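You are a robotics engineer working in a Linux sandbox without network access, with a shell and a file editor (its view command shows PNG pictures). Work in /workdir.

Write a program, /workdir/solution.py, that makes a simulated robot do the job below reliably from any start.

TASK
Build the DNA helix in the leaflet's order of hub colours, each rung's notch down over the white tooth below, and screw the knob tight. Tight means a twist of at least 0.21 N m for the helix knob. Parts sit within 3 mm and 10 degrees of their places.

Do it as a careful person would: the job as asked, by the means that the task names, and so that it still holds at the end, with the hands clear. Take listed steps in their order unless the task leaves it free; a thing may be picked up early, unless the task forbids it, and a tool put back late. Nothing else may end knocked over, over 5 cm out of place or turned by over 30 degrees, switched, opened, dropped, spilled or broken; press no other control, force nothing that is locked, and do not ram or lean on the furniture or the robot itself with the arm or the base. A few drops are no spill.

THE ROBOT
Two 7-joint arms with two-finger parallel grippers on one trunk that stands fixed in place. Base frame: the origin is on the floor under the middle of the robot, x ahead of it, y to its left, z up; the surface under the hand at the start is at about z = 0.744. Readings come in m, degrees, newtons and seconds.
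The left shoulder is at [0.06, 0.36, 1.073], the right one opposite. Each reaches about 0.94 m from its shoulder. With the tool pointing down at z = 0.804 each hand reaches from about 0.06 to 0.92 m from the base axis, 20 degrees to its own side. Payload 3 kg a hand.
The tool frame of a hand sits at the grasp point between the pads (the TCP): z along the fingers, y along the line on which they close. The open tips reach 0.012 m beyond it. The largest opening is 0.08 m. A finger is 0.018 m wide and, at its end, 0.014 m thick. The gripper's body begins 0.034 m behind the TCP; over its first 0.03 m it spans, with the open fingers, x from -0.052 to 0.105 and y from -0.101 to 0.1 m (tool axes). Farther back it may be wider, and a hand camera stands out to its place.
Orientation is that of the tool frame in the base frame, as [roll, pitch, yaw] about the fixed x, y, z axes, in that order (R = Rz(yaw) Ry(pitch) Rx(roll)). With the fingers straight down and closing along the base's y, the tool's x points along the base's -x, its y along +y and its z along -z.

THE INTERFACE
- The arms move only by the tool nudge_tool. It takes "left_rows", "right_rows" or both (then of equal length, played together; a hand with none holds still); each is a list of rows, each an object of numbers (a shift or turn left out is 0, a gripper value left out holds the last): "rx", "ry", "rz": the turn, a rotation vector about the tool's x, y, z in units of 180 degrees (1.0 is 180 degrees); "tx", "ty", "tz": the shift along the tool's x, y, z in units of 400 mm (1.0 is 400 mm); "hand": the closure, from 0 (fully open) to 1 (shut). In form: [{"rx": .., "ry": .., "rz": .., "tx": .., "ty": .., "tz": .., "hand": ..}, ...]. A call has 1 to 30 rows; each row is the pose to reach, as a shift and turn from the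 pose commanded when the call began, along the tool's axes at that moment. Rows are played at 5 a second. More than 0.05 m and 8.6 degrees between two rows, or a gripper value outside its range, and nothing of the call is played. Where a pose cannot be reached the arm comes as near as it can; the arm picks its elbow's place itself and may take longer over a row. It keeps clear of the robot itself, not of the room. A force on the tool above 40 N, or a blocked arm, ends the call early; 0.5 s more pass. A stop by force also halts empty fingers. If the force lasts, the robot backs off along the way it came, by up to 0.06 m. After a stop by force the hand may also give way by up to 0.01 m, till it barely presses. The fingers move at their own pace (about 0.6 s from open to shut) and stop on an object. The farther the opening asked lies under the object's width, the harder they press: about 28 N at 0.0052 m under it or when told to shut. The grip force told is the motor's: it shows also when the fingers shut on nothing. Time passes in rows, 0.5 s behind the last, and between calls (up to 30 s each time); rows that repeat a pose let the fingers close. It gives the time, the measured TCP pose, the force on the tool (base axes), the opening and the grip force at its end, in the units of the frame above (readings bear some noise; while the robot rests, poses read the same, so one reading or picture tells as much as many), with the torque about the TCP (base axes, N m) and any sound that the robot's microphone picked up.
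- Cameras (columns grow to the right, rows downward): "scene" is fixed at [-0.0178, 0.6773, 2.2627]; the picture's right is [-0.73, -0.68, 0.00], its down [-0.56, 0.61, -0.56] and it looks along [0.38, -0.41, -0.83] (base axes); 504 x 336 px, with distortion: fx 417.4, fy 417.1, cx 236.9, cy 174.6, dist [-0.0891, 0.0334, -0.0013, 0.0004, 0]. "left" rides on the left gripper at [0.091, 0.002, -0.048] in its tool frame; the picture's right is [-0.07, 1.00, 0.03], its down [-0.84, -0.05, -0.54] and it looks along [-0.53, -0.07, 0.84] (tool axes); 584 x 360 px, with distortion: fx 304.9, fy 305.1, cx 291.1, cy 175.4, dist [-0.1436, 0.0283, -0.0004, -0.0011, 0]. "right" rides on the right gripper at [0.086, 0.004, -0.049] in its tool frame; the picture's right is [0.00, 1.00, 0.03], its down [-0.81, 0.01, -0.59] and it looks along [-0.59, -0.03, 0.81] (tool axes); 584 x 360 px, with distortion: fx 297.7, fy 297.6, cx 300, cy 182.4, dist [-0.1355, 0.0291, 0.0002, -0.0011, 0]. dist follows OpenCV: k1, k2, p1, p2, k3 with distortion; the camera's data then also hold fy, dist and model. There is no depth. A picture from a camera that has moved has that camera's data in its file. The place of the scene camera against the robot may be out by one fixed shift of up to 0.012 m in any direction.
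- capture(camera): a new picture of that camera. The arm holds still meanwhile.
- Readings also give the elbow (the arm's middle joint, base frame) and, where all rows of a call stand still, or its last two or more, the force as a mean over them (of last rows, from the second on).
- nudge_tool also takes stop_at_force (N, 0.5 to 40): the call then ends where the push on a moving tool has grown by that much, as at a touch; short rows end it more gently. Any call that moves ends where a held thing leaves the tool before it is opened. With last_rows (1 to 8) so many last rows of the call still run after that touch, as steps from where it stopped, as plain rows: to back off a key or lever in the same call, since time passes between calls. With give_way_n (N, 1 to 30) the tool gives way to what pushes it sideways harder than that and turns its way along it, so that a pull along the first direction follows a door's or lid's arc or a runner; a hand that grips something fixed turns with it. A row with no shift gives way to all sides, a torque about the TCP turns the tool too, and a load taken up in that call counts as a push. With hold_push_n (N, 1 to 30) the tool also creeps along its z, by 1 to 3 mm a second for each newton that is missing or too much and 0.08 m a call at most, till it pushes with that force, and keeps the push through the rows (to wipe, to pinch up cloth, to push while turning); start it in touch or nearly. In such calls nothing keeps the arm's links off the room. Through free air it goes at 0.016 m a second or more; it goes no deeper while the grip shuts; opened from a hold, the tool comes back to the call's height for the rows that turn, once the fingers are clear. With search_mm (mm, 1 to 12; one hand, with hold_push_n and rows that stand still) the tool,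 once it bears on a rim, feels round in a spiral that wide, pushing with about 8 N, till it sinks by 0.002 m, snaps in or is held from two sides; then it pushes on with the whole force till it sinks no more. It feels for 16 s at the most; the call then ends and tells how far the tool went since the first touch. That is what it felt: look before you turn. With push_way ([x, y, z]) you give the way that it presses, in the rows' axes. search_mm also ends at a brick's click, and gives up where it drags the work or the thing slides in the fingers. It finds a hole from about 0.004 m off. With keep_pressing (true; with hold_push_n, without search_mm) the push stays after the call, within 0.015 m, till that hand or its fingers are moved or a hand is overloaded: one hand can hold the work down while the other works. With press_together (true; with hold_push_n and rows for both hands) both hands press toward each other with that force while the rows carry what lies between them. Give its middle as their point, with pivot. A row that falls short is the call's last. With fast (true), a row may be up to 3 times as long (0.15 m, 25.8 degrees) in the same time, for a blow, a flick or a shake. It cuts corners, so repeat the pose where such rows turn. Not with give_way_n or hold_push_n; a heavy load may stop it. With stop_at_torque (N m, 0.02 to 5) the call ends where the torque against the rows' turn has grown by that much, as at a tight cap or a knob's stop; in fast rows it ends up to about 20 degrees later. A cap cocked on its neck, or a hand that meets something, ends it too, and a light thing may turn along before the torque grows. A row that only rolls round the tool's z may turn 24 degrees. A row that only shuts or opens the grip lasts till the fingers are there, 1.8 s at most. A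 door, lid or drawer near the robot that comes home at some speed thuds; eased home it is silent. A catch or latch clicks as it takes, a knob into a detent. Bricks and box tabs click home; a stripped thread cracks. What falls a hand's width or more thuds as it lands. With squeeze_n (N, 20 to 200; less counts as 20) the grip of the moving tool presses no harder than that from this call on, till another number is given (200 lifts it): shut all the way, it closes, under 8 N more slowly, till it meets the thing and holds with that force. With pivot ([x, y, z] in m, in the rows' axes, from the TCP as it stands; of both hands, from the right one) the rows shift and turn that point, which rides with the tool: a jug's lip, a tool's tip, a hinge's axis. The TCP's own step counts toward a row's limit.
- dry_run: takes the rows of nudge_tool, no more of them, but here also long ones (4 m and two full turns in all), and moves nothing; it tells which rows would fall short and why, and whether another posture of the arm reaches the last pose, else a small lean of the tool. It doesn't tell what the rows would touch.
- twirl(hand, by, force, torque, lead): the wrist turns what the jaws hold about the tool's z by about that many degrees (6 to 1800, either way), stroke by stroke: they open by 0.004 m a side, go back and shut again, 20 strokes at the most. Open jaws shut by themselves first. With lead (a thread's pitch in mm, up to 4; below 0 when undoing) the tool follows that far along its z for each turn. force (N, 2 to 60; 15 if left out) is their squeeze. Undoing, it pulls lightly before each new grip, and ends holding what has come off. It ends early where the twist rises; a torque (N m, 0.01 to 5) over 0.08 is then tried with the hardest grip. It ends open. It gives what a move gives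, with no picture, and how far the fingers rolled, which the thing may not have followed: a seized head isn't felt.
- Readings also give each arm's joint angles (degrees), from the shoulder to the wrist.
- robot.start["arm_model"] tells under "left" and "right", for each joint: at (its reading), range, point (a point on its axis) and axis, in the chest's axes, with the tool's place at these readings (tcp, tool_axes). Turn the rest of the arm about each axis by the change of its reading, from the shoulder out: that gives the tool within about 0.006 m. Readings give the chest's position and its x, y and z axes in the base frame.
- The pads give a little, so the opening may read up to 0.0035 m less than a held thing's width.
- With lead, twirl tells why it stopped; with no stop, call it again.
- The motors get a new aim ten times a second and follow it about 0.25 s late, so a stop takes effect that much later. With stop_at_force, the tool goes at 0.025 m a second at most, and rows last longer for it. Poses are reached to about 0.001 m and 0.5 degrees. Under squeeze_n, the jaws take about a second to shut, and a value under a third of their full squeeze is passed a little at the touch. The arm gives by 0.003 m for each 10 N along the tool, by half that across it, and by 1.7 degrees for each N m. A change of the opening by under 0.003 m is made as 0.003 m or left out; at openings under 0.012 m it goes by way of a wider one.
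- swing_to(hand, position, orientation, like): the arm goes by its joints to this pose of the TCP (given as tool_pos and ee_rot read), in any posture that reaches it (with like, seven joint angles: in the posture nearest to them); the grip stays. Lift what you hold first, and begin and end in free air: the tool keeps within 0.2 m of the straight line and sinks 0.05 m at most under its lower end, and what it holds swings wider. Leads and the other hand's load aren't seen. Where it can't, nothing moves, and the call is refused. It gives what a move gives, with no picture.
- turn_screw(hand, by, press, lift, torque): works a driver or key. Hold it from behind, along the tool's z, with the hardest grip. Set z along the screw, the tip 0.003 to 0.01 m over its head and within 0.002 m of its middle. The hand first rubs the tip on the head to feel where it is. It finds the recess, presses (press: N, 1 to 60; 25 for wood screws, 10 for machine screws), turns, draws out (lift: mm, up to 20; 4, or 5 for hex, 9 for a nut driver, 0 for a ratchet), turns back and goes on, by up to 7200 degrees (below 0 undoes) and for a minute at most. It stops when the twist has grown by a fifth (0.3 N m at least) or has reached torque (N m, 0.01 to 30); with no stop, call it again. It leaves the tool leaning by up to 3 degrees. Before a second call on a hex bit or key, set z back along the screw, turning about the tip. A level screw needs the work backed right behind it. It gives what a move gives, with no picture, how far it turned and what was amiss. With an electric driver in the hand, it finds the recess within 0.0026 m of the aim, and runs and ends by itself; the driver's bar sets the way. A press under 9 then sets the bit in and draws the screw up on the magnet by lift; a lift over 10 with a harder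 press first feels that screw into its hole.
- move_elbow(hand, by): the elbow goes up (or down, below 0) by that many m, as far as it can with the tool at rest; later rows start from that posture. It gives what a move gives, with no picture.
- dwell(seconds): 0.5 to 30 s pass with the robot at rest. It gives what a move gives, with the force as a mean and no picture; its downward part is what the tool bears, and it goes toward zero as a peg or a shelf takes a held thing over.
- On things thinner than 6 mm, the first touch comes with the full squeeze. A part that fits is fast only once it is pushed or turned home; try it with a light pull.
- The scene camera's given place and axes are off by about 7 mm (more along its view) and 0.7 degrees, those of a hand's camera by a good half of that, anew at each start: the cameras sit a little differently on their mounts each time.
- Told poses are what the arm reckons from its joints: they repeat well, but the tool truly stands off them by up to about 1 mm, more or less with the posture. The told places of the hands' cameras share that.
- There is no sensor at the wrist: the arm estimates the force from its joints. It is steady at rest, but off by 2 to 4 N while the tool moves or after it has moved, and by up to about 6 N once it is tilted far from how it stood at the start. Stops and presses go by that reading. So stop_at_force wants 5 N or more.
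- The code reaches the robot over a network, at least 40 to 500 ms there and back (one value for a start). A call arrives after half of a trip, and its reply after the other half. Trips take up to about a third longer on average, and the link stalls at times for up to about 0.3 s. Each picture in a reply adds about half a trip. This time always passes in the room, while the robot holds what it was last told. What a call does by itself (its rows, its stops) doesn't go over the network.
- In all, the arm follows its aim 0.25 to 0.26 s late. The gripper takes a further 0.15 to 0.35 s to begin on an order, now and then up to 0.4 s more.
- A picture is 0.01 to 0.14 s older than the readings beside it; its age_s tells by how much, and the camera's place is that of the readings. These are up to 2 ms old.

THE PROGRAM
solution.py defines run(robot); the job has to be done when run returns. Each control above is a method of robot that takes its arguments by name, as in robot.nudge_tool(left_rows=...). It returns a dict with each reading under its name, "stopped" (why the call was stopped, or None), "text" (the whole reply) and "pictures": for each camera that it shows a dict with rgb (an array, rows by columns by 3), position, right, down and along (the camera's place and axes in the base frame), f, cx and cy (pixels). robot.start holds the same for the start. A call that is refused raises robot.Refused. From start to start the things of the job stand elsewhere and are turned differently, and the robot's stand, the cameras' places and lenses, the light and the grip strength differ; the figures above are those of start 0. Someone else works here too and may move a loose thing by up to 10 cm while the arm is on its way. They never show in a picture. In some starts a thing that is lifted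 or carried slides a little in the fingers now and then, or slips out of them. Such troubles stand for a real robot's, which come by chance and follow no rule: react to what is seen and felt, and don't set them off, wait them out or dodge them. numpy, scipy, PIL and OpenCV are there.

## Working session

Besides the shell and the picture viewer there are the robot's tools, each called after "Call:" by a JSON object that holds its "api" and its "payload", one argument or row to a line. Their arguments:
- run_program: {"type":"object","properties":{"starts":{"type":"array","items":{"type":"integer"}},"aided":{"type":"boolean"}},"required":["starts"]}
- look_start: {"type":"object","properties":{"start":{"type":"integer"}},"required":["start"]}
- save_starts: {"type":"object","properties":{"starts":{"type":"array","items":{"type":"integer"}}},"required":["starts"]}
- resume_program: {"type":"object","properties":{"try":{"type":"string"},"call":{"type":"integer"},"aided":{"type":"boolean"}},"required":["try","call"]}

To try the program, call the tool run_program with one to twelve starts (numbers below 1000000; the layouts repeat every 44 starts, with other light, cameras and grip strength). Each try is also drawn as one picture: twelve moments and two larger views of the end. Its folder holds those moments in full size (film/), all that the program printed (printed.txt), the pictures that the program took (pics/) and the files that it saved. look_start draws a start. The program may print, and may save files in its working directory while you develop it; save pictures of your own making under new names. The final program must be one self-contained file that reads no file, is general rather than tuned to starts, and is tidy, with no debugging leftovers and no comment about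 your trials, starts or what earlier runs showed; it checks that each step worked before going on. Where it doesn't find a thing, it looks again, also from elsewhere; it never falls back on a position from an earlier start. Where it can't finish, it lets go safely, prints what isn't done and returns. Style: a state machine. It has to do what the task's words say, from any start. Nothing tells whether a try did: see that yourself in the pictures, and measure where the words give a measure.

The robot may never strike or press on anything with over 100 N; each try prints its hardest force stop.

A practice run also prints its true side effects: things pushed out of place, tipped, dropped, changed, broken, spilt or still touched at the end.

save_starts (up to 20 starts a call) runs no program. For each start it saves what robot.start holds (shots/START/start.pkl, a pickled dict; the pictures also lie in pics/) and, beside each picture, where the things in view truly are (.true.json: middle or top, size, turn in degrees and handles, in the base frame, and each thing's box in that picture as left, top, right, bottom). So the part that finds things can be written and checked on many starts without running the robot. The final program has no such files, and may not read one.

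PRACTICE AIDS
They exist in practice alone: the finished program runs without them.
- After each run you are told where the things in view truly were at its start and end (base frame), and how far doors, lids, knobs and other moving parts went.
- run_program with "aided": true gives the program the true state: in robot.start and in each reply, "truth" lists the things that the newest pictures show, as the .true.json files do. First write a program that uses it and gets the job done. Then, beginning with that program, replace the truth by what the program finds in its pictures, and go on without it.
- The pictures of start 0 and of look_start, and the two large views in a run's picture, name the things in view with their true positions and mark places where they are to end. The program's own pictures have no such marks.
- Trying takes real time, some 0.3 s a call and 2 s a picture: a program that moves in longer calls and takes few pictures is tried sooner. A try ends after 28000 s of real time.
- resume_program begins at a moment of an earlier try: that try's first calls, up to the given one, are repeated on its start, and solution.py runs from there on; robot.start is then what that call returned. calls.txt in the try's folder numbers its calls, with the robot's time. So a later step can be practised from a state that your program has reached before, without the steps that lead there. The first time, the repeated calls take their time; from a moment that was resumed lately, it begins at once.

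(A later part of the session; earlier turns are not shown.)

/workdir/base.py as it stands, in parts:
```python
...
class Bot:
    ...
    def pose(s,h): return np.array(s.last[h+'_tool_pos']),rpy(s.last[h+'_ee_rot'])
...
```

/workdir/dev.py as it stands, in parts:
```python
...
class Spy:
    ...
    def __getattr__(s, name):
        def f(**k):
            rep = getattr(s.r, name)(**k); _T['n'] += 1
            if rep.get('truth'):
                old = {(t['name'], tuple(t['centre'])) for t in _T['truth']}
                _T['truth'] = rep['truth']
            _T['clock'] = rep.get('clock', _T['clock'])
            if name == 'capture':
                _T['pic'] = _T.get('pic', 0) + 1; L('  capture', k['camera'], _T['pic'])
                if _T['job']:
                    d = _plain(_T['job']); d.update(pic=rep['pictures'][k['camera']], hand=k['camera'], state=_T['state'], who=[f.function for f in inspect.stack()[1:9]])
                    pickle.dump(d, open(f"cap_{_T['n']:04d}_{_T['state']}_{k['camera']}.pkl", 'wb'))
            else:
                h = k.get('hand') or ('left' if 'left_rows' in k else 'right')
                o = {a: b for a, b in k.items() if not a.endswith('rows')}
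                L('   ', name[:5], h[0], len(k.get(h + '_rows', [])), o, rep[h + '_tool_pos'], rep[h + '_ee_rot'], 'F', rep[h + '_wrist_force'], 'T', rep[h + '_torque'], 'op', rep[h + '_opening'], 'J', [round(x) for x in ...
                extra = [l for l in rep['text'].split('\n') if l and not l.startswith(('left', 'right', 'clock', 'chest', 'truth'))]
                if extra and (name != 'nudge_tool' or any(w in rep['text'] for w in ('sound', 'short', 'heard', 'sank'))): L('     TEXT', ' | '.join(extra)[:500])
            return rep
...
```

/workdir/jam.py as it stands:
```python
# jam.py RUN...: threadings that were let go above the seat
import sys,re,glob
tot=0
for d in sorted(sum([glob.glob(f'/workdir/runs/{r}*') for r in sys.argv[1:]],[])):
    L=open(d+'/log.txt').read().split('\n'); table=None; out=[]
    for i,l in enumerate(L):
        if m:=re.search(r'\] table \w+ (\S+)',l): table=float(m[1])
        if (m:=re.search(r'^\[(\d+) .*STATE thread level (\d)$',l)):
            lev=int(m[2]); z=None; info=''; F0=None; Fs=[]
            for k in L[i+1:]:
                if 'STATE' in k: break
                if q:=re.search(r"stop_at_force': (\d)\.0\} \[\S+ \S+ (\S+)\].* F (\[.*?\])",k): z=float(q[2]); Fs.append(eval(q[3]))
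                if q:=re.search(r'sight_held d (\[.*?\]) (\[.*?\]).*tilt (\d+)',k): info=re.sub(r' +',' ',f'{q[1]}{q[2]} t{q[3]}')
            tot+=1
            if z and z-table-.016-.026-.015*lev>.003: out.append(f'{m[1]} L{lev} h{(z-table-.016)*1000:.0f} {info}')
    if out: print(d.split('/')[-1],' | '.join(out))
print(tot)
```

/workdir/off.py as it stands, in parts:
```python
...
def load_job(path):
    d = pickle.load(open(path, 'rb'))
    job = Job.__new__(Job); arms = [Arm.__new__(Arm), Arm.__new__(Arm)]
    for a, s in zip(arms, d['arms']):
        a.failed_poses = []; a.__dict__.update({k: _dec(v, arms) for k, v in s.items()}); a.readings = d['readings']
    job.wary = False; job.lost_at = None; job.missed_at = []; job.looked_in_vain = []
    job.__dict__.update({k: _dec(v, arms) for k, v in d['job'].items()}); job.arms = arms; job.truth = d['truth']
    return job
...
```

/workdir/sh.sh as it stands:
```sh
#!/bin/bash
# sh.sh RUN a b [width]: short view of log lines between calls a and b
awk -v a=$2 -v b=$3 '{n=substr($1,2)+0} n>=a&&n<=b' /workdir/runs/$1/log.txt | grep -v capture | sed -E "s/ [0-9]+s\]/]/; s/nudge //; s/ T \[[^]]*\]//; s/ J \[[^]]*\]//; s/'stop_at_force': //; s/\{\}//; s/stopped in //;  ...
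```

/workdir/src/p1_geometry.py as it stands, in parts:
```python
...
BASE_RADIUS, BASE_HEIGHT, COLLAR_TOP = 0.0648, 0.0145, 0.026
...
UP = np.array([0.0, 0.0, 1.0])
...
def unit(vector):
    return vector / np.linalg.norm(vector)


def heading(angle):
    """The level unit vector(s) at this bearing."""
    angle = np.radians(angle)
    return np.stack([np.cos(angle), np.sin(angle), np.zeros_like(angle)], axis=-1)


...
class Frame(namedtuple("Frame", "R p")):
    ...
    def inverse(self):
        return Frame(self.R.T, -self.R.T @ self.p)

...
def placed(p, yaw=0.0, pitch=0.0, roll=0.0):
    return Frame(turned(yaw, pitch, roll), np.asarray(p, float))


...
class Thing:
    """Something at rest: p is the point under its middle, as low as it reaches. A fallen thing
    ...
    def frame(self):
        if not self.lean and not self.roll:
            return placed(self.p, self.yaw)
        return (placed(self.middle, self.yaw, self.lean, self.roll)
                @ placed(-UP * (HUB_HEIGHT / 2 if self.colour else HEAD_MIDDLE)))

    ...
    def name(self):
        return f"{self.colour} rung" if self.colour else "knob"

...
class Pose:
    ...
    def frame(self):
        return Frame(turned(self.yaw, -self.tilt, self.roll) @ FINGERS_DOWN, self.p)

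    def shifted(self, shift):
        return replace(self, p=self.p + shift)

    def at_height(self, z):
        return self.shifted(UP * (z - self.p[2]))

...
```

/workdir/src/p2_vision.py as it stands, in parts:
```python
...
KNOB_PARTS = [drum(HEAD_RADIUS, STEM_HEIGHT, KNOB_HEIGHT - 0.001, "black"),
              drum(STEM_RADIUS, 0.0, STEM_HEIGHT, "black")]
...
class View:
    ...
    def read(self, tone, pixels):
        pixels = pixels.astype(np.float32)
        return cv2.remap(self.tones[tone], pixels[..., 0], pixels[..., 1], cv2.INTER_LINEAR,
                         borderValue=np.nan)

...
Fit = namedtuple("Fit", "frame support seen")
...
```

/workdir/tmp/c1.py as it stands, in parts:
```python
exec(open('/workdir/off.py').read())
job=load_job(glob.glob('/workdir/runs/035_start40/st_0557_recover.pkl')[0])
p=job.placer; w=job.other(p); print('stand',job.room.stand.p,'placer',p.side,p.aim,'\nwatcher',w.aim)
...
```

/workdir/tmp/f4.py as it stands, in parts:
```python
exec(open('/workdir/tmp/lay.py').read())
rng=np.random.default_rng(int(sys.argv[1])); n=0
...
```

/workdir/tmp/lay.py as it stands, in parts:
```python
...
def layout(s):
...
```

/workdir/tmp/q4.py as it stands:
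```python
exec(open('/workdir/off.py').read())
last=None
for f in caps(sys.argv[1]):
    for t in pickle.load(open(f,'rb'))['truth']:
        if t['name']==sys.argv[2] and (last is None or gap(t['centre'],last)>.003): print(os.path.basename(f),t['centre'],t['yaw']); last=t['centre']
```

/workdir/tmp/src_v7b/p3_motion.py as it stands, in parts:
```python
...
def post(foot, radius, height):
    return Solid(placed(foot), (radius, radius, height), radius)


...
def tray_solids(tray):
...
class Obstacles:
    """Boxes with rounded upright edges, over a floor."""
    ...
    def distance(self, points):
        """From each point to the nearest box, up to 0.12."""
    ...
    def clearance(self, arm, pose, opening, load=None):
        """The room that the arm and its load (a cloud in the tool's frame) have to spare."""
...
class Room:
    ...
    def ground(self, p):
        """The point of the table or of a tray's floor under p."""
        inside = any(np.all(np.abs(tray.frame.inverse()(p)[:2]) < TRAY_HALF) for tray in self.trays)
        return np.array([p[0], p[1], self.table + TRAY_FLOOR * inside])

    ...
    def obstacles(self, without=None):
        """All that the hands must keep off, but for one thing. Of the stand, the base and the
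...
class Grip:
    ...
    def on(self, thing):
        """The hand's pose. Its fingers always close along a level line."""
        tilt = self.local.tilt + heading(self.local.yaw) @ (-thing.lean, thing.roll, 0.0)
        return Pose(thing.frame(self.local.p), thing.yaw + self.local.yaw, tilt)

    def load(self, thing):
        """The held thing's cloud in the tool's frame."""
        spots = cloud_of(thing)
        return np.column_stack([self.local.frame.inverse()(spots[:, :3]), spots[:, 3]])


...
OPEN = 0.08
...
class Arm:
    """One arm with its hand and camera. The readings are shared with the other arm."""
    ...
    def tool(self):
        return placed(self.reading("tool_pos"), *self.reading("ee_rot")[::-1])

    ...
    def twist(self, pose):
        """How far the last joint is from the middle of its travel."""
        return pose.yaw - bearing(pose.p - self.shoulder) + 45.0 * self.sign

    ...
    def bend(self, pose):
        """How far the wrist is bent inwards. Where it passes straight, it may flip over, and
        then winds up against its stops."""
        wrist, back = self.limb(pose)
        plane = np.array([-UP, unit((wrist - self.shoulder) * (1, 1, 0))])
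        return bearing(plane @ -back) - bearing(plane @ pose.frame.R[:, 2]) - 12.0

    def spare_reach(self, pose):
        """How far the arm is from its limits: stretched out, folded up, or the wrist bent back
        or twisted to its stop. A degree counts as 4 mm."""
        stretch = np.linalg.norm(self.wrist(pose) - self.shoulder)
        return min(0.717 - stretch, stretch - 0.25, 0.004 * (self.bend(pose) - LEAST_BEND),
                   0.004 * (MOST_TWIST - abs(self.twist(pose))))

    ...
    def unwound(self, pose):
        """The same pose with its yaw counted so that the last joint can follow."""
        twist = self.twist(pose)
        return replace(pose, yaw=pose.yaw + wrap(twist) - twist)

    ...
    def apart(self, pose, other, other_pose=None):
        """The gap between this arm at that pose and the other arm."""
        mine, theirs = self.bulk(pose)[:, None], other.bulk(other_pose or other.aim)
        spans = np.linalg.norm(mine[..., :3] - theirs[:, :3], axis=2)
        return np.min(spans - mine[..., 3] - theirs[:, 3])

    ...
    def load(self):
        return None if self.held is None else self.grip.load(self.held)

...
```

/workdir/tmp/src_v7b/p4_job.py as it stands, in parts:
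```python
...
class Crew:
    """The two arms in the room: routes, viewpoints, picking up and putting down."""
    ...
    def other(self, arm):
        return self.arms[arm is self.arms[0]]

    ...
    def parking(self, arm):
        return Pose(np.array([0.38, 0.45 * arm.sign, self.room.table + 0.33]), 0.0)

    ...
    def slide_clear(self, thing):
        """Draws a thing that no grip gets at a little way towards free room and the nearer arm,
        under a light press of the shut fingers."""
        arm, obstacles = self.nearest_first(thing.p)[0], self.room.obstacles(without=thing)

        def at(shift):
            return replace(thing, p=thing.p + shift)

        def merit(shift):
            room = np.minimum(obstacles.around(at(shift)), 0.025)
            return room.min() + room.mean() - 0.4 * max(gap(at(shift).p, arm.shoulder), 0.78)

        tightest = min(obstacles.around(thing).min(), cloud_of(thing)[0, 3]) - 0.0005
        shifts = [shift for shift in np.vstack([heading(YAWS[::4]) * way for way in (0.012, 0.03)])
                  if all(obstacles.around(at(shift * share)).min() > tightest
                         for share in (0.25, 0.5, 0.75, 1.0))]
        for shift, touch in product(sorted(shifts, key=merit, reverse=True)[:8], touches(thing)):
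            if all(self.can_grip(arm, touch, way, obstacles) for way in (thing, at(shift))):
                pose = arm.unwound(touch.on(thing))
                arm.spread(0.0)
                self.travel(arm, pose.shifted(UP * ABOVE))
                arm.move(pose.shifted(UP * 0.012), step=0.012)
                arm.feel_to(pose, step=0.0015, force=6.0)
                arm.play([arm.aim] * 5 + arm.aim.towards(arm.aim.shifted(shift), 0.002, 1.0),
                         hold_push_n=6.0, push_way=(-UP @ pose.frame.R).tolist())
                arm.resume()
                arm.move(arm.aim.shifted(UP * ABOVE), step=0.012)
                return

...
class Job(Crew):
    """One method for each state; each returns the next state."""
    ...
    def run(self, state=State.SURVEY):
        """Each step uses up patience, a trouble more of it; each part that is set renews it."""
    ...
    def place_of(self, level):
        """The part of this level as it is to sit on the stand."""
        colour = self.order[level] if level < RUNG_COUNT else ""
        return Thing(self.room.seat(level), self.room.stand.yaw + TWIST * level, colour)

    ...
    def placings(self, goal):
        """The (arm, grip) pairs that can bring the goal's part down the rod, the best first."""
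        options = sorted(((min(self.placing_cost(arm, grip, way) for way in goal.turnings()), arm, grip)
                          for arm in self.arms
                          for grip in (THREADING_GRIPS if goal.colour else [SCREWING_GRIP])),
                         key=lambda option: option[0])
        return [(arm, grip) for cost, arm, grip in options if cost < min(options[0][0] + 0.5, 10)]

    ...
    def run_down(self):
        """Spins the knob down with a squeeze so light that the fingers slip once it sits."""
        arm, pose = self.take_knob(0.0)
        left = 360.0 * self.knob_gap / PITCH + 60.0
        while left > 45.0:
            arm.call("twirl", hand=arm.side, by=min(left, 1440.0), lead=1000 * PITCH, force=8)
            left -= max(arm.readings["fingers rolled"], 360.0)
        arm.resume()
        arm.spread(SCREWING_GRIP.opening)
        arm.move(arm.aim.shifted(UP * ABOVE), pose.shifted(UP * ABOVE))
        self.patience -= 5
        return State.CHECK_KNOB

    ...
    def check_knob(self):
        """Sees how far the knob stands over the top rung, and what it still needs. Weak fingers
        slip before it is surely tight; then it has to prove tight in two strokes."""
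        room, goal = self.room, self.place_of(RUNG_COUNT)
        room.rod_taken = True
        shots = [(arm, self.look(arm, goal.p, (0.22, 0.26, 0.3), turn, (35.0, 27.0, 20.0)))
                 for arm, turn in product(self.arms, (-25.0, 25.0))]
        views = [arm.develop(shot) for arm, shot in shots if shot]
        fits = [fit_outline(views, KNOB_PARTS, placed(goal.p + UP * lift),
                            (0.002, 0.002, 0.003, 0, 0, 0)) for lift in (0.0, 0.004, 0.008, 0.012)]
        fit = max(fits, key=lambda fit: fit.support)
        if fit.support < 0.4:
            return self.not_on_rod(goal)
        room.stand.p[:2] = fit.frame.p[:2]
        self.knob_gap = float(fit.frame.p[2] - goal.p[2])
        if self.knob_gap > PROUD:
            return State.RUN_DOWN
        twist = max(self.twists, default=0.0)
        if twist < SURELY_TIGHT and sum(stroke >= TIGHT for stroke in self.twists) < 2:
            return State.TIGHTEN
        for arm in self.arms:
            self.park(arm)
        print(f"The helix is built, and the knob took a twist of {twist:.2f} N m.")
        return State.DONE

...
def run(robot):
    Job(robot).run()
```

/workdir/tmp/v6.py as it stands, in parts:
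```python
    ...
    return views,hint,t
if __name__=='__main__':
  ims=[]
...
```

```bash
cd /workdir && cat tmp/lay.py; python tmp/q4.py 035_start38 "helix stand" | head; for r in runs/0[23]*; do grep -E "\] stock" $r/log.txt 2>/dev/null | sed -E 's/.*stand \[ *([0-9.]+) +([-0-9.]+).*/\1 \2/' | awk -v r=$r 'NR==2{x=$1;y=$2} NR>2{d=sqrt(($1-x)^2+($2-y)^2); if(d>0.015){print r,NR,x,y,$1,$2,d; x=$1;y=$2}}'; done
```

```text
exec(open('/workdir/off.py').read())
def layout(s):
    job=load_job(sorted(glob.glob('/workdir/runs/021_start3/st_*_fetch.pkl'))[0])
    off=placed([1.029,.105,.875],5.0).inverse()(job.room.sheet.p)
    T=truth(s)+(truth(s+44) if s<2 else []); by=lambda n:[t for t in truth(s) if t['name']==n or n=='tray' and 'tray' in t['name']]
    st=by('helix stand')[0]; z=st['foot_top_z'][0]; foot=lambda t:np.array([*t['centre'][:2],t['foot_top_z'][0]])
    R=job.room=Room(z,Thing(foot(st),st['yaw']))
    lf=by('helix leaflet')
    if lf: R.sheet=placed(lf[0]['centre'],(lf[0]['yaw']+180)%180-90)@placed(off)
    R.trays=[Thing(foot(t),t['yaw']) for t in by('tray')]
    if not lf:
        y=np.mean([t.yaw%180-90 for t in R.trays] or [0]); R.sheet=placed(R.stand.p+heading(y)*.37+UP*HEADER_HEIGHT,y); job.guess=1
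    R.rungs=[Thing(foot(t),t['yaw'],'red') for t in by('helix rung')]
    R.knob=Thing(foot(by('helix knob')[0])) if by('helix knob') else None
    return job
cap_0005_survey_left.pkl [0.726, 0.007, 0.84] -48.0
cap_0103_measure_stand_left.pkl [0.818, -0.018, 0.84] -48.0
runs/021_start2 4 0.6514 -0.044 0.5857 -0.0468 0.0657596
runs/021_start3 4 0.7473 0.0526 0.6962 0.0689 0.0536367
runs/035_start38 4 0.7256 0.0065 0.8179 -0.0189 0.0957311
```

```bash
cd /workdir && ls runs/035_start38 | grep -v -E "^(cap|st)_" ; cat > tmp/sim.py <<'E'
# planning-level simulation: perfect tracking, stubbed vision. usage: sim.py first last step [seed]
exec(open('/workdir/tmp/lay.py').read())
import builtins,traceback
G=globals(); NOTE=[]
def print(*a): NOTE.append(' '.join(map(str,a)))
class DV:
    def __init__(s,fr): s.frame=fr
def setpose(a,pose):
    a.aim=pose; a.readings[a.side+'_tool_pos']=pose.p; a.readings[a.side+'_ee_rot']=Rotation.from_matrix(pose.frame.R).as_euler('xyz',degrees=True)
def play(a,poses,closure=None,**o):
    J.calls+=1; other=J.other(a)
    for p in poses[::2]+poses[-1:]:
        s=a.spare_reach(p); d=a.apart(p,other)
        if s<J.worst[0]: J.worst[0]=round(s,3); J.where[0]=(J.st,len(J.room.stack),a.side[0],round(a.bend(p)),round(a.twist(p)))
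        if d<J.worst[1]: J.worst[1]=round(d,3); J.where[1]=(J.st,len(J.room.stack))
    setpose(a,poses[-1])
    if closure is not None: a.readings[a.side+'_opening']=OPEN*(1-closure) or 0.031
    a.readings[a.side+'_torque']=[0,0,0.4*('hold_push_n' in o)]
Arm.play=play; Arm.holds=lambda a:a.held is not None
Arm.snap=lambda a:(a.tool()@a.mount,); Arm.develop=lambda a,s,screens=():DV(s[0]); Arm.raise_elbow=lambda a:None; Arm.wound_up=lambda a:False
def call(a,c,**k):
    a.readings['fingers rolled']=k.get('by',0); J.gap=0.0
Arm.call=call
def fit_outline(views,parts,frame,spread,screens=(),reaches=None):
    if parts is KNOB_PARTS: frame=placed(J.place_of(10).p+UP*J.gap)
    return Fit(frame,.7 if views else 0,100)
fit_thing=fit_outline
find_rungs=lambda *a,**k:[replace(r) for r in J.room.rungs]
lettering=lambda v,r:J.rng.random()-.3
def rung_as_it_lies(v,h): J.nv.append(len(v)); return .7,h
find_knobs=lambda v,p,*a:[p]
knob_as_it_lies=lambda v,p:(.7,Thing(p))
find_tooth=lambda v,p:J.room.stand.yaw
def find_threaded(v,g,f): J.nv.append(len(v)); return g
rod_offset=lambda v,foot,low:(unit(np.cross(UP,foot-v.frame.p)),0.0)
Job.take_stock=lambda s,shots:True
def wrapstate(n):
    real=getattr(Job,n)
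    def f(s): s.st=n; s.states.append(n); return real(s)
    setattr(Job,n,f)
for s_ in State:
    if hasattr(Job,s_.name.lower()): wrapstate(s_.name.lower())
def make(s,seed):
    global J
    J=job=layout(s); rng=job.rng=np.random.default_rng(s+1000*seed); R=job.room
    real=Crew.__init__; Crew.__init__=lambda s,r:None; Job.__init__(job,None); Crew.__init__=real
    job.order=tuple('red blue green yellow yellow red green blue red yellow'.split())
    if not R.knob or len(R.rungs)!=10: return None
    for r,c in zip(R.rungs,rng.permutation(job.order)): r.colour=str(c)
    for a in job.arms:
        a.failed_poses=deque(maxlen=4); a.readings[a.side+'_wrist_force']=[0,0,0]; setpose(a,job.parking(a))
    job.calibrated=True; job.calls=0; job.worst=[1,1]; job.where=[0,0]; job.gap=.0077; job.nv=[]; job.states=[]
    if seed:
        for _ in range(99):
            p=R.stand.p+heading(rng.uniform(0,360))*rng.uniform(.05,.1)
            ob=Obstacles([x for t in R.trays for x in tray_solids(t)]+[post(R.knob.p,.016,.02)],0)
            if ob.distance(p[None])[0]>BASE_RADIUS+.005 and R.ground(p)[2]==R.table: R.stand.p=p; break
    return job
if __name__=='__main__':
  for seed in map(int,sys.argv[4:] or [0]):
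    for s in range(*map(int,sys.argv[1:4])):
        NOTE.clear(); t0=time.time()
        try: job=make(s,seed)
        except IndexError: job=None
        if not job: builtins.print(s,'incomplete'); continue
        p0=job.room.stand.p[:2].round(2)
        try: job.run()
        except Exception: NOTE.append(traceback.format_exc()[-300:])
        ok=NOTE[-1].startswith('The helix'); odd=not ok or len(NOTE)>1 or job.worst[0]<-.004 or job.worst[1]<.02 or 'move_stand' in job.states
        builtins.print('ODD' if odd else 'ok',s,seed,ok,p0,len(job.room.stack),job.calls,job.worst,job.where,min(job.nv),'moved '*job.states.count('move_stand'),dict(Counter(n[:70] for n in NOTE[:-1])),round(time.time()-t0),flush=True)
E
timeout 500 python tmp/sim.py 40 42 1
```

```text
calls.txt
film
film.png
log.txt
pics
printed.txt
solution.py
ODD 40 0 True [ 0.56 -0.11] 10 499 [np.float64(-0.016), np.float64(0.058)] [('thread', 0, 'l', 96, -93), ('thread', 6)] 4  {} 16
ok 41 0 True [ 0.68 -0.05] 10 454 [np.float64(0.019), np.float64(0.051)] [('fetch', 7, 'r', 34, 133), ('fetch', 6)] 4  {} 11
```

```bash
cd /workdir && sed -i 's/round(s,3)/round(float(s),3)/; s/round(d,3)/round(float(d),3)/' tmp/sim.py && export OMP_NUM_THREADS=1 OPENBLAS_NUM_THREADS=1; (nohup python tmp/sim.py 0 44 2 0 1 2 > tmp/sim0.txt 2>&1 &); (nohup python tmp/sim.py 1 44 2 0 1 2 > tmp/sim1.txt 2>&1 &); grep -E "^\[(11[0-9][0-9]|12[0-9][0-9]|13[0-9][0-9]) " runs/035_start36/log.txt | grep -vE "nudge|capture|TEXT" | sed -E 's/ [0-9]+s\]/]/; s/  +/ /g; s/, /,/g' | cut -c1-190 | head -50
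```

```text
[1101] fit sight_held d [-0.4 0. -1. ] [ 0. -1.2 -0. ] sup 0.73 98 | at [ 0.6459 -0.0204 0.932 ] 61.9 true [0.646,-0.02,0.942] yaw 62.0 tilt 1 z [0.932,0.952]
[1103] feel_in 11 True [0. 0.]
[1108] STATE check_rung level 9
[1112] threaded yellow 1 0.79 117 (array([ 0. ,-0.1,-1.5]),array([ 0.2,-0.7,-0.4])) true [0.646,-0.02,0.918] yaw 62.0 tilt 0 z [0.908,0.927] goal yaw 62.0
[1112] STATE fetch level 10
[1114] move_ r 0 {'hand': 'right','by': 0.3} [0.7203,-0.4235,0.8572] [-179.8,21.8,-115.2] F [1.6,0.0,0.2] T [0.06,0.13,0.28] op 0.0796 J [-158,-41,144,102,60,52,-112] 
[1118] move_ r 0 {'hand': 'right','by': 0.3} [0.6987,-0.3641,0.8666] [-179.8,12.2,179.9] F [0.9,-0.7,1.3] T [-0.04,0.08,0.01] op 0.0796 J [-158,-30,158,116,23,25,-16] 
[1122] move_ r 0 {'hand': 'right','by': 0.3} [0.7167,-0.3019,0.8572] [179.9,22.1,114.8] F [-0.6,1.3,0.3] T [-0.24,-0.1,0.02] op 0.0796 J [-157,-34,164,107,-21,36,92] 
[1126] move_ r 0 {'hand': 'right','by': 0.3} [0.7404,-0.3649,0.8763] [-179.8,-8.0,179.6] F [-0.4,1.3,-0.8] T [-0.08,0.04,0.04] op 0.0796 J [-160,-44,154,87,20,63,-11] 
[1128] close [ 0.7444 -0.3615 0.7528] -0.2 0 0 true [0.745,-0.362,0.762] yaw 150.0 tilt 0 z [0.752,0.773]
[1134] move_ r 0 {'hand': 'right','by': 0.3} [0.745,-0.3622,0.8227] [-179.7,0.1,-140.1] F [0.0,-0.2,-0.3] T [0.06,-0.11,0.16] op 0.0496 J [-158,-46,154,94,26,46,-55] 
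[1136] move_ r 0 {'hand': 'right','by': 0.3} [0.7445,-0.3614,0.8215] [179.8,-0.1,-140.0] F [-0.5,-0.2,2.3] T [0.05,-0.09,0.11] op 0.0496 J [-161,-45,158,94,22,46,-53] 
[1138] fit still_there d [-0.9 -0.3 0. ] [0. 0. 0.] sup 0.71 107 | at [ 0.7439 -0.3623 0.7528] 40.0 true [0.745,-0.362,0.762] yaw 150.0 tilt 0 z [0.752,0.773]
[1143] pick True right w 0.031 tilt 0.0 op 0.05 cost 0.0 true [0.744,-0.361,0.812] yaw 149.0 tilt 0 z [0.802,0.823]
[1143] STATE align level 10
[1145] move_ r 0 {'hand': 'right','by': 0.3} [0.6464,-0.02,0.9868] [179.7,0.3,-80.0] F [-0.1,-0.5,-0.3] T [0.12,-0.05,-0.01] op 0.03 J [-133,-29,159,93,12,61,-77] 
[1149] fit sight_held d [ 0.2 -0. -2.3] [ 0. -0.6 0. ] sup 0.87 15 | at [ 0.6462 -0.0191 0.9459] 100.1 true [0.646,-0.02,0.956] yaw -152.0 tilt 0 z [0.945,0.967]
[1149] rod [ 0.8405 -0.5418 0. ] 3.0
[1151] rod [-0.9714 -0.2375 0. ] 0.2
[1151] STATE thread level 10
[1250] feel_in 33 False [4. 0.]
[1250] PRINT THREAD: the knob did not go on to the rod
[1250] STATE recover level 10
[1255] move_ r 0 {'hand': 'right','by': 0.3} [0.4952,0.0511,0.8176] [180.0,0.0,-136.2] F [0.4,-0.6,0.8] T [0.02,0.03,0.0] op 0.03 J [-117,-33,160,116,19,34,-13] 
[1263] move_ r 0 {'hand': 'right','by': 0.3} [0.3787,-0.4493,1.0782] [179.9,0.0,-180.0] F [1.5,0.7,1.5] T [0.04,0.1,0.04] op 0.05 J [-159,47,148,153,-24,71,6] 
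[1265] swing r 0 {'hand': 'right','position': [0.38,-0.45,1.0788],'orientation': [180.0,0.0,180.0],'like': [np.float64(-15.708637829015748),-30.0,0.0,150.0,0.0,60.0,np.float64(-15.7086378290
[1265] UNTANGLE right
[1265] STATE survey level 10
[1279] stock True 0 rungs 2 trays; stand [ 0.6461 -0.0226 0.7488] knob [0.495 0.0515 0.7488] true [0.495,0.05,0.758] yaw 150.0 tilt 0 z [0.748,0.769]
[1279] STATE measure_stand level 10
[1292] move_ r 0 {'hand': 'right','by': 0.3} [0.6037,-0.0183,1.0394] [179.9,10.1,169.7] F [-0.1,-2.1,0.0] T [0.2,-0.14,0.09] op 0.08 J [2,17,34,106,-20,54,56] 
[1296] move_ r 0 {'hand': 'right','by': 0.3} [0.6323,-0.0418,1.0457] [179.7,0.1,-135.3] F [-0.3,-0.3,-0.6] T [0.15,0.0,0.04] op 0.08 J [-1,23,35,95,-14,66,-7] 
[1300] move_ r 0 {'hand': 'right','by': 0.3} [0.6569,-0.0665,1.0395] [179.8,10.0,-80.4] F [1.4,-0.5,-0.3] T [0.14,0.11,0.06] op 0.08 J [-5,24,34,96,-4,61,-72] 
[1302] STATE fetch level 10
[1310] move_ l 0 {'hand': 'left','by': 0.3} [0.4427,0.0141,0.8547] [180.0,22.2,-150.0] F [-1.6,-0.6,-0.6] T [-0.08,-0.16,-0.05] op 0.0796 J [77,18,-32,136,-29,26,103] 
[1316] close [0.4945 0.0506 0.7488] -6.2 0 0 true [0.495,0.05,0.758] yaw 150.0 tilt 0 z [0.748,0.769]
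[1321] fit still_there d [-0.5 0.6 0. ] [0. 0. 0.] sup 0.82 114 | at [0.495 0.0512 0.7488] -80.0 true [0.495,0.05,0.758] yaw 150.0 tilt 0 z [0.748,0.769]
[1326] pick True left w 0.031 tilt 0.0 op 0.05 cost 0.0 true [0.495,0.05,0.809] yaw 150.0 tilt 0 z [0.798,0.819]
[1326] STATE align level 10
[1331] fit sight_held d [0.5 0. 0.1] [-0. -0.2 -0. ] sup 0.69 16 | at [ 0.6458 -0.0195 0.9485] -60.2 true [0.646,-0.019,0.958] yaw 170.0 tilt 0 z [0.947,0.969]
[1331] rod [-0.9744 0.225 0. ] -0.8
[1333] rod [ 0.861 0.5086 -0. ] -0.4
[1333] STATE thread level 10
[1335] feel_in 33 True [0. 0.]
[1337] fit sight_held d [ 0.2 -0. 0. ] [ 0. 0.1 -0. ] sup 0.94 16 | at [ 0.6468 -0.0201 0.9331] -60.2 true [0.646,-0.02,0.943] yaw 170.0 tilt 0 z [0.932,0.953]
[1340] STATE check_knob level 10
[1352] move_ r 0 {'hand': 'right','by': 0.3} [0.5413,-0.0329,1.0171] [-179.8,34.9,-174.8] F [-0.9,0.3,-0.5] T [0.05,-0.08,0.0] op 0.08 J [-68,-6,101,135,-41,17,66] 
[1356] move_ r 0 {'hand': 'right','by': 0.3} [0.5887,-0.1102,1.0173] [-180.0,35.1,-125.1] F [0.1,-0.3,-0.7] T [0.18,0.02,0.05] op 0.08 J [-53,8,80,135,37,16,-64] 
[1358] knobgap 6.71 State.RUN_DOWN [0.646,-0.02,0.942] yaw 170.0 tilt 0 z [0.931,0.952]
[1358] STATE run_down level 10
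```

```bash
cd /workdir && ./sh.sh 035_start36 1136 1166 130 | grep -v -E "TEXT|move_"; cat tmp/sim0.txt tmp/sim1.txt | grep -v ^ok | cut -c1-230
```

```text
[1137] r 1 [0.7445,-0.3614,0.8214] [179.8,-0.1,-140.1] F [-0.9,-0.6,1.4] op 0.0496 
[1138] fit still_there d [-0.9 -0.3 0. ] [0. 0. 0.] sup 0.71 107 | at [ 0.7439 -0.3623 0.7528] 40.0 true [0.745,-0.362,0.762] yaw 
[1139] r 2 [0.7444,-0.3611,0.7972] [179.7,-0.1,-140.0] F [1.1,0.1,0.4] op 0.0496 
[1140] r 10 {8.0} [0.7443,-0.3611,0.771] [179.8,-0.1,-140.1] F [0.8,0.4,1.4] op 0.0496 
[1141] r 1 [0.7443,-0.3612,0.7711] [179.8,-0.1,-140.1] F [0.8,0.1,1.3] op 0.0304 
[1142] r 1 [0.7443,-0.3612,0.7711] [179.8,-0.1,-140.1] F [0.8,0.1,1.3] op 0.0304 
[1143] r 6 [0.744,-0.3615,0.8212] [179.8,-0.1,-140.1] F [1.3,-1.0,-0.8] op 0.0304 
[1143] pick True right w 0.031 tilt 0.0 op 0.05 cost 0.0 true [0.744,-0.361,0.812] yaw 149.0 tilt 0 z [0.802,0.823]
[1143] STATE align level 10
[1144] r 18 [0.646,-0.0186,0.9868] [179.7,0.3,-79.9] F [0.5,0.2,0.6] op 0.03 
[1146] r 4 [0.6462,-0.0194,0.967] [179.7,0.3,-79.9] F [0.6,0.3,0.7] op 0.03 
[1147] l 19 [0.7464,0.1418,1.0709] [179.9,32.3,54.8] F [1.2,-0.3,1.9] op 0.0796 
[1148] l 1 [0.7469,0.1418,1.0716] [179.9,32.3,54.9] F [1.0,-0.8,0.3] op 0.0796 
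[1149] fit sight_held d [ 0.2 -0. -2.3] [ 0. -0.6 0. ] sup 0.87 15 | at [ 0.6462 -0.0191 0.9459] 100.1 true [0.646,-0.02,0.956] ya
[1149] rod [ 0.8405 -0.5418 0. ] 3.0
[1150] r 1 [0.6464,-0.0194,0.9668] [179.7,0.3,-79.9] F [1.0,-1.2,1.4] op 0.03 
[1151] rod [-0.9714 -0.2375 0. ] 0.2
[1151] STATE thread level 10
[1152] r 3 [0.6468,-0.0223,0.967] [179.7,0.2,-79.9] F [-0.2,0.6,0.3] op 0.03 
[1153] r 14 {6.0} [0.6467,-0.0217,0.9601] [179.7,0.2,-79.9] F [0.0,-0.7,0.5] op 0.03 STOP row 10 force on the tool changed by as m
[1154] r 10 {6.0} [0.6466,-0.0219,0.9603] [-179.9,0.1,-79.9] F [0.3,-0.7,0.5] op 0.03 STOP row 5 force on the tool changed by as m
[1155] r 4 [0.6477,-0.0252,0.9665] [179.7,-0.2,-79.9] F [0.4,-0.8,-1.5] op 0.03 
[1156] r 14 {6.0} [0.6474,-0.0252,0.9607] [179.7,-0.2,-79.9] F [1.1,-0.8,1.7] op 0.03 STOP row 8 force on the tool changed by as m
[1157] r 11 {6.0} [0.6473,-0.0253,0.9607] [179.8,-0.2,-80.0] F [1.0,-0.3,1.6] op 0.03 STOP row 5 force on the tool changed by as m
[1158] r 4 [0.6462,-0.0214,0.9655] [-179.8,0.1,-80.0] F [0.6,0.2,-0.9] op 0.03 
[1159] r 14 {6.0} [0.6466,-0.0208,0.9593] [-179.7,0.2,-80.0] F [0.8,0.8,0.9] op 0.03 STOP row 10 force on the tool changed by as m
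[1160] r 10 {6.0} [0.6458,-0.0209,0.9593] [-179.8,0.1,-80.0] F [2.1,-0.7,1.1] op 0.03 STOP row 7 force on the tool changed by as m
[1161] r 4 [0.6477,-0.0222,0.966] [179.8,-0.1,-80.0] F [-0.4,-0.8,0.8] op 0.03 
[1162] r 14 {6.0} [0.648,-0.0224,0.9605] [179.8,-0.2,-80.0] F [0.3,-0.8,-0.9] op 0.03 STOP row 10 force on the tool changed by as 
[1163] r 11 {6.0} [0.648,-0.0224,0.9605] [179.8,-0.2,-80.0] F [0.7,-0.3,-0.8] op 0.03 STOP row 5 force on the tool changed by as m
[1164] r 4 [0.6453,-0.0229,0.9661] [-179.8,0.2,-80.0] F [0.0,1.2,-0.5] op 0.03 
[1165] r 14 {6.0} [0.6452,-0.0228,0.9603] [-179.8,0.2,-80.0] F [0.0,-0.3,0.9] op 0.03 STOP row 9 force on the tool changed by as m
[1166] r 11 {6.0} [0.6451,-0.0228,0.9603] [-179.8,0.2,-80.0] F [-0.3,-0.4,0.8] op 0.03 STOP row 5 force on the tool changed by as 
```

```bash
cd /workdir && ./sh.sh 035_start36 1152 1250 130 | grep "6.0" | sed -E 's/^\[([0-9]+)\].*\{6.0\} \[([^]]*)\].*F (\[[^]]*\]).*/\1 \2/' | awk 'NR%2==0' | tr '\n' ' '; grep -E "^\[(130[0-2]|12[89][0-9]) " runs/035_start36/log.txt | grep -E "tooth|fit|stand" | cut -c1-200; python - <<'E'
import pickle,glob
for n in ('1151_thread','1250_recover','1333_thread','1340_check_knob'):
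    d=pickle.load(open(f'/workdir/runs/035_start36/st_{n}.pkl','rb')); print(n,[(t['name'][6:],t['centre'],t['tilt'],t['foot_top_z']) for t in d['truth'] if t['name'] in('helix stand','helix knob')], d['job']['room'][1]['stand'][1]['p'])
E
./sh.sh 035_start36 1327 1339 130 | grep -v -E "TEXT|move_"
```

```text
1153 0.6467,-0.0217,0.9601 1156 0.6474,-0.0252,0.9607 [1158] r 4 [0.6462,-0.0214,0.9655] [-179.8,0.1,-80.0] F [0.6,0.2,-0.9] op 0.03  1160 0.6458,-0.0209,0.9593 1163 0.648,-0.0224,0.9605 1166 0.6451,-0.0228,0.9603 1169 0.6471,-0.0262,0.9606 1172 0.6489,-0.0241,0.9606 1174 0.6452,-0.0245,0.9605 1177 0.6473,-0.0208,0.9595 1180 0.6455,-0.0216,0.9596 1183 0.6462,-0.0204,0.955 1186 0.6484,-0.025,0.9628 [1188] r 3 [0.6456,-0.0269,0.9667] [-179.8,0.2,-80.0] F [2.1,0.6,0.4] op 0.03  1190 0.6454,-0.0266,0.9628 1193 0.6475,-0.0194,0.962 1195 0.6461,-0.0202,0.955 1198 0.6473,-0.0271,0.9628 1201 0.6461,-0.0187,0.9618 [1203] r 4 [0.6486,-0.026,0.9665] [179.9,-0.1,-80.0] F [-1.7,0.4,0.0] op 0.03  1205 0.6485,-0.026,0.9628 1208 0.646,-0.0276,0.9629 1211 0.6492,-0.0224,0.9627 1214 0.6439,-0.0229,0.9628 1216 0.6474,-0.0177,0.9627 1219 0.6458,-0.0192,0.9615 1222 0.6489,-0.0239,0.9628 1225 0.6435,-0.025,0.9629 1228 0.6494,-0.0203,0.9629 1231 0.643,-0.022,0.9631 1234 0.6479,-0.0292,0.9629 [1236] r 3 [0.6501,-0.025,0.9658] [-179.8,-0.2,-80.0] F [-0.6,0.0,0.0] op 0.03  1238 0.6502,-0.025,0.9631 1241 0.6441,-0.0269,0.9628 1244 0.6495,-0.0192,0.9628 1247 0.6425,-0.0203,0.9628 1250 0.6452,-0.0168,0.963 1151_thread [('stand', [0.646, -0.02, 0.843], 0, [0.748, 0.939]), ('knob', [0.646, -0.02, 0.956], 0, [0.945, 0.967])] [ 0.646104   -0.02256244  0.7488    ]
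1250_recover [('stand', [0.646, -0.02, 0.843], 0, [0.748, 0.939]), ('knob', [0.645, -0.017, 0.949], 0, [0.939, 0.96])] [ 0.646104   -0.02256244  0.7488    ]
1333_thread [('stand', [0.646, -0.02, 0.843], 0, [0.748, 0.939]), ('knob', [0.646, -0.019, 0.958], 0, [0.947, 0.969])] [ 0.64611635 -0.0196175   0.7488    ]
1340_check_knob [('stand', [0.646, -0.02, 0.843], 0, [0.748, 0.939]), ('knob', [0.646, -0.02, 0.942], 0, [0.931, 0.952])] [ 0.64611635 -0.0196175   0.7488    ]
[1327] l 14 [0.6458,-0.0189,0.9861] [179.8,0.0,119.8] F [-0.2,-0.6,-0.1] op 0.0312 
[1328] l 4 [0.6459,-0.0189,0.9668] [179.8,0.0,119.9] F [0.6,-0.2,0.8] op 0.0312 
[1329] r 13 [0.6053,-0.1904,1.0184] [179.9,41.9,-105.1] F [-0.3,1.3,-0.4] op 0.08 
[1330] r 1 [0.6052,-0.1907,1.0187] [179.9,41.9,-105.2] F [1.0,0.6,-0.2] op 0.08 
[1331] fit sight_held d [0.5 0. 0.1] [-0. -0.2 -0. ] sup 0.69 16 | at [ 0.6458 -0.0195 0.9485] -60.2 true [0.646,-0.019,0.958] yaw
[1331] rod [-0.9744 0.225 0. ] -0.8
[1332] l 1 [0.6455,-0.019,0.9668] [179.8,0.0,119.8] F [-0.5,-1.4,0.3] op 0.0312 
[1333] rod [ 0.861 0.5086 -0. ] -0.4
[1333] STATE thread level 10
[1334] l 3 [0.6466,-0.0198,0.9666] [179.8,0.0,119.8] F [0.0,0.1,0.0] op 0.0312 
[1335] l 14 {6.0} [0.6466,-0.0199,0.9516] [179.8,0.0,119.8] F [0.0,-0.3,0.1] op 0.0312 
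[1335] feel_in 33 True [0. 0.]
[1336] r 1 [0.6052,-0.1906,1.0187] [179.9,41.9,-105.2] F [1.1,0.6,-0.2] op 0.08 
[1337] fit sight_held d [ 0.2 -0. 0. ] [ 0. 0.1 -0. ] sup 0.94 16 | at [ 0.6468 -0.0201 0.9331] -60.2 true [0.646,-0.02,0.943] yaw
[1338] l 1 [0.6466,-0.0199,0.9517] [179.8,0.0,119.8] F [0.5,-0.4,0.3] op 0.05 
[1339] l 1 [0.6466,-0.0199,0.9516] [179.8,0.0,119.8] F [0.5,-0.4,0.3] op 0.05 
```

```bash
cd /workdir && python jam.py 033 034 035 | cut -c1-260; cat > tmp/j2.py <<'E'
import sys,re,glob,numpy as np
rows=[]
for d in sorted(sum([glob.glob(f'/workdir/runs/{r}*') for r in sys.argv[1:]],[])):
    L=open(d+'/log.txt').read().split('\n'); table=None; first=None
    for i,l in enumerate(L):
        if m:=re.search(r'\] table \w+ (\S+)',l): table=float(m[1])
        if q:=re.search(r'sight_held d \[(.*?)\] \[(.*?)\].*tilt (\d+)',l): first=(float(q[2].split()[1]),int(q[3]))
        if (m:=re.search(r'^\[(\d+) .*STATE thread level (\d)$',l)):
            lev=int(m[2]); z=None; sec=None; stops=0; tries=None
            for k in L[i+1:]:
                if 'STATE' in k: break
                if q:=re.search(r"stop_at_force': (\d)\.0\} \[\S+ \S+ (\S+)\].* F (\[.*?\])",k): z=float(q[2]); stops+='STOP' in k and sec is None
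                if q:=re.search(r'sight_held d \[(.*?)\] \[(.*?)\].*tilt (\d+)',k): sec=(float(q[2].split()[1]),int(q[3]))
            if z and sec: rows.append((lev,*first,*sec,stops,z-table-.016-.026-.015*lev>.003))
R=np.array(rows,float); print(len(R),R[:,-1].mean())
for name,c,bins in (('first',1,[-9,-3,-2,-1,0,1,2,9]),('second',3,[-9,-4,-3,-2,-1,0,1,2,9]),('true2',4,[0,1,2,3,4,9]),('stops',5,[0,1,3,6,99])):
    print(name,[(a,int(((R[:,c]>=a)&(R[:,c]<b)).sum()),int(R[(R[:,c]>=a)&(R[:,c]<b),-1].sum())) for a,b in zip(bins,bins[1:])])
E
python tmp/j2.py 033 034 035;  cat tmp/sim0.txt tmp/sim1.txt | grep -v ^ok | cut -c1-230
```

```text
033_start113 359 L3 h101 [ 1.4 -0. 0.5][-0. -0.3 -0. ] t0
033_start23 518 L4 h89 [ 0.2 0. -3.8][-0. 3.6 0. ] t4
033_start95 969 L9 h167 [-0.6 0. -2. ][-0. 3.3 0. ] t4
034_start22 611 L5 h171 [-1.1 -0. 0.3][0. 0.3 0. ] t1 | 719 L6 h123 [-1. 0. -2.1][-0. -3. -0.] t4
034_start28 434 L5 h104 [ 1.5 -0. -2.7][ 0. 4.1 -0. ] t4
034_start30 321 L2 h59 [-2.4 0. -3.3][0. 3.1 0. ] t4
034_start33 536 L6 h119 [ 1.2 0. -2.8][0. 3.4 0. ] t4
035_start30 618 L6 h176 [-0.5 -0. 0.8][0. 0.4 0. ] t0
035_start34 359 L3 h136 [-2. 0. -0.][-0. 0. -0.] t1 | 445 L4 h172 [-1.6 -0. 2.5][-0. 1.8 0. ] t3 | 664 L7 h172 [0.2 0. 2.9][-0. 3.7 -0. ] t4
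035_start38 687 L6 h119 [-0.1 0. -3.6][ 0. -3.1 -0. ] t4 | 1014 L9 h167 [ 0.4 -0. -0.6][ 0. -0.6 0. ] t1
035_start39 423 L3 h75 [ 1.5 -0. -1.7][ 0. -0.3 0. ] t4 | 567 L5 h104 [ 2.4 0. -2.8][-0. -2.5 -0. ] t3
035_start99 167 L0 h159 [ 3.3 -0. 3.2][-0. -3.2 0. ] t3 | 274 L2 h117 [ 1. -0. 1.][0. 3.4 0. ] t1
217
217 0.08294930875576037
first [(-9, 7, 2), (-3, 5, 1), (-2, 15, 2), (-1, 90, 6), (0, 56, 0), (1, 25, 2), (2, 19, 5)]
second [(-9, 1, 0), (-4, 7, 2), (-3, 8, 2), (-2, 18, 0), (-1, 68, 3), (0, 67, 3), (1, 32, 1), (2, 16, 7)]
true2 [(0, 155, 2), (1, 29, 4), (2, 5, 0), (3, 11, 3), (4, 17, 9)]
stops [(0, 197, 10), (1, 13, 8), (3, 7, 0), (6, 0, 0)]
```

```bash
cd /workdir && cat > tmp/c2.py <<'E'
exec(open('/workdir/off.py').read())
job=load_job(glob.glob('/workdir/runs/035_start40/st_0557_recover.pkl')[0])
p=job.placer; ob=job.room.obstacles(without=job.room.stand)
for lev in (0,3,6,8):
  job.room.stack=job.room.stack[:1]*lev
  goal=job.place_of(lev); arm,g=job.placings(goal)[0]; out=[]
  for sag in (-5,-4,-3,-2,-1,0,2,4):
    pose=arm.unwound(g.on(goal)); level=replace(pose,tilt=pose.tilt+sag); m=goal.middle
    q=level.shifted(m-level.frame(pose.frame.inverse()(m))); q=q.at_height(pose.p[2])
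    out.append(round(1000*min(ob.clearance(arm,q.shifted(UP*h),.026) for h in np.arange(0,.17-lev*.015,.005)),1))
  print(lev,np.array(out))
E
python tmp/c2.py; cat >> tmp/j2.py <<'E'
for t in range(6):
    for c in (1,3):
        x=R[R[:,c+1]==t,c]
        if len(x): print(t,c,len(x),np.percentile(np.abs(x),[0,25,50,75,95,100]).round(1))
E
python tmp/j2.py 033 034 035 | tail -11;  cat tmp/sim0.txt tmp/sim1.txt | grep -v ^ok | cut -c1-230; cat tmp/sim?.txt | wc -l
```

```text
0 [-1.3  0.   1.3  2.6  3.9  5.2  7.8  9.2]
3 [-1.3  0.   1.3  2.6  3.9  5.2  7.8 10.3]
6 [ 0.2  1.5  2.8  4.1  5.4  6.7  9.3 11.9]
8 [20.4 20.4 20.5 20.5 20.6 20.6 20.6 20.7]
0 3 155 [0.  0.3 0.6 1.  1.7 4.9]
1 1 23 [0.  0.4 0.6 1.  1.4 3.1]
1 3 29 [0.  0.4 0.7 1.4 2.8 3.4]
2 1 4 [1.8 1.9 2.  2.1 2.3 2.4]
2 3 5 [1.3 1.4 2.  2.4 2.5 2.5]
3 1 10 [0.9 2.  2.4 2.8 3.2 3.4]
3 3 11 [0.2 1.4 2.  2.6 3.  3.2]
4 1 15 [1.8 3.2 3.4 3.8 4.2 4.3]
4 3 16 [0.3 3.1 3.4 3.6 3.8 4.1]
5 1 1 [3.1 3.1 3.1 3.1 3.1 3.1]
5 3 1 [1.7 1.7 1.7 1.7 1.7 1.7]
6
```

```bash
cd /workdir && cat tmp/q5.py; for r in runs/03[345]*; do echo -n "$(basename $r) "; python tmp/q5.py $(basename $r) | tail -1; done
```

```text
# yaw of stacked rungs relative to the stand over time
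exec(open('/workdir/off.py').read())
last=None
for f in caps(sys.argv[1]):
    d=pickle.load(open(f,'rb')); T=d['truth']
    S=[t for t in T if t['name']=='helix stand']
    if not S: continue
    S=S[0]; R=sorted([t for t in T if t['name']=='helix rung' and gap(t['centre'],S['centre'])<.004 and t['centre'][2]<S['centre'][2]+.08],key=lambda t:t['centre'][2])
    dev={round((t['centre'][2]-S['centre'][2]+.06)/.015):t['yaw'] for t in R}
    now=(S['yaw'],' '.join(f"{k}:{wrap(y-S['yaw']-36*k):.0f}" for k,y in dev.items()))
    st=d['job']['room'][1]['stand']
    if now!=last and (not dev or len(dev)==max(dev)+1): print(os.path.basename(f)[4:-4],*now,'| believed',st and round(float(st[1]['yaw']),1)); last=now
033_start113 1038_check_knob_left 119.0 0:4 1:5 2:6 3:4 4:5 5:4 6:4 7:4 8:4 9:4 | believed 124.9
033_start23 1168_check_knob_left -76.0 0:-2 1:-2 2:-2 3:-2 4:-2 5:-2 6:-2 7:-2 8:-2 9:-4 | believed -76.0
033_start95 1193_check_knob_left 100.0 0:-2 1:-2 2:-2 3:-2 4:-3 5:-3 6:-2 7:-3 8:-2 9:-3 | believed 98.0
034_start20 1115_check_knob_left 171.0 0:2 1:3 2:2 3:3 4:3 5:-1 6:2 7:2 8:1 9:1 | believed 174.0
034_start21 1129_check_knob_left -30.0 0:0 1:0 2:0 3:-1 4:-1 5:-1 6:-1 7:-1 8:-2 9:-2 | believed -30.0
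034_start22 1127_check_knob_left -91.0 0:1 1:0 2:0 3:1 4:0 5:3 6:1 7:1 8:1 9:1 | believed -87.3
034_start26 0006_survey_left 93.0  | believed None
034_start28 0963_check_knob_left 97.0 0:-4 1:-4 2:-4 3:-5 4:-4 5:-5 6:-5 7:-5 8:-5 9:-5 | believed 93.0
034_start29 0986_check_knob_left 89.0 0:-3 1:-5 2:-5 3:-6 4:-6 5:-6 6:-6 7:-6 8:-7 9:-7 | believed 85.0
034_start30 0807_survey_left -6.0 0:0 1:-1 2:0 | believed -5.0
034_start31 0964_check_knob_left -66.0 0:1 1:0 2:2 3:0 4:0 5:-1 6:-1 7:-1 8:-1 9:-2 | believed -65.0
034_start33 1179_check_knob_left 3.0 0:0 1:-1 2:-1 3:-1 4:-1 5:-1 6:-2 7:-2 8:-3 9:-2 | believed 3.0
034_start34 0005_survey_left -165.0  | believed None
034_start36 0005_survey_left 97.0  | believed None
034_start38 0005_survey_left -48.0  | believed None
035_start107 1043_check_knob_left -88.0 0:1 1:1 2:1 3:1 4:1 5:1 6:1 7:0 8:0 9:0 | believed -86.0
035_start125 0944_check_knob_left 86.0 0:-5 1:-5 2:-5 3:-4 4:-4 5:-5 6:-4 7:-4 8:-5 9:-4 | believed 84.0
035_start26 1153_check_knob_left 93.0 0:-4 1:-4 2:-4 3:-4 4:-5 5:-5 6:-3 7:-4 8:-5 9:-5 | believed 90.0
035_start30 0662_check_rung_left -5.0 0:-2 1:-2 2:-2 3:-3 4:-3 5:-2 6:0 | believed -7.0
035_start34 1278_check_knob_left -170.0 0:1 1:1 2:0 3:5 4:10 5:8 6:8 7:10 8:8 9:8 | believed -158.4
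035_start36 1622_check_knob_left 97.0 0:1 1:0 2:0 3:0 4:0 5:0 6:0 7:0 8:-1 9:-1 | believed 98.0
035_start38 1035_check_rung_left -47.0 0:-2 1:-2 2:-2 3:-2 4:-2 5:-2 6:-2 7:-2 8:-2 9:0 | believed -49.0
035_start39 0993_check_knob_left -92.0 0:-1 1:-1 2:0 3:0 4:0 5:-1 6:0 7:-1 8:-1 9:0 | believed -92.0
035_start40 0514_check_rung_left 3.0 0:-2 1:-2 2:-2 3:-2 4:-2 5:-2 6:-2 | believed 1.0
035_start41 0956_check_knob_left -97.0 0:0 1:2 2:0 3:2 4:2 5:0 6:0 7:-1 8:0 9:-1 | believed -93.0
035_start43 0884_check_knob_left -106.0 0:1 1:1 2:1 3:1 4:1 5:1 6:0 7:0 8:0 9:0 | believed -105.0
035_start99 0809_check_knob_left -92.0 0:-3 1:-2 2:2 3:0 4:0 5:0 6:-1 7:0 8:0 9:-1 | believed -83.2
```

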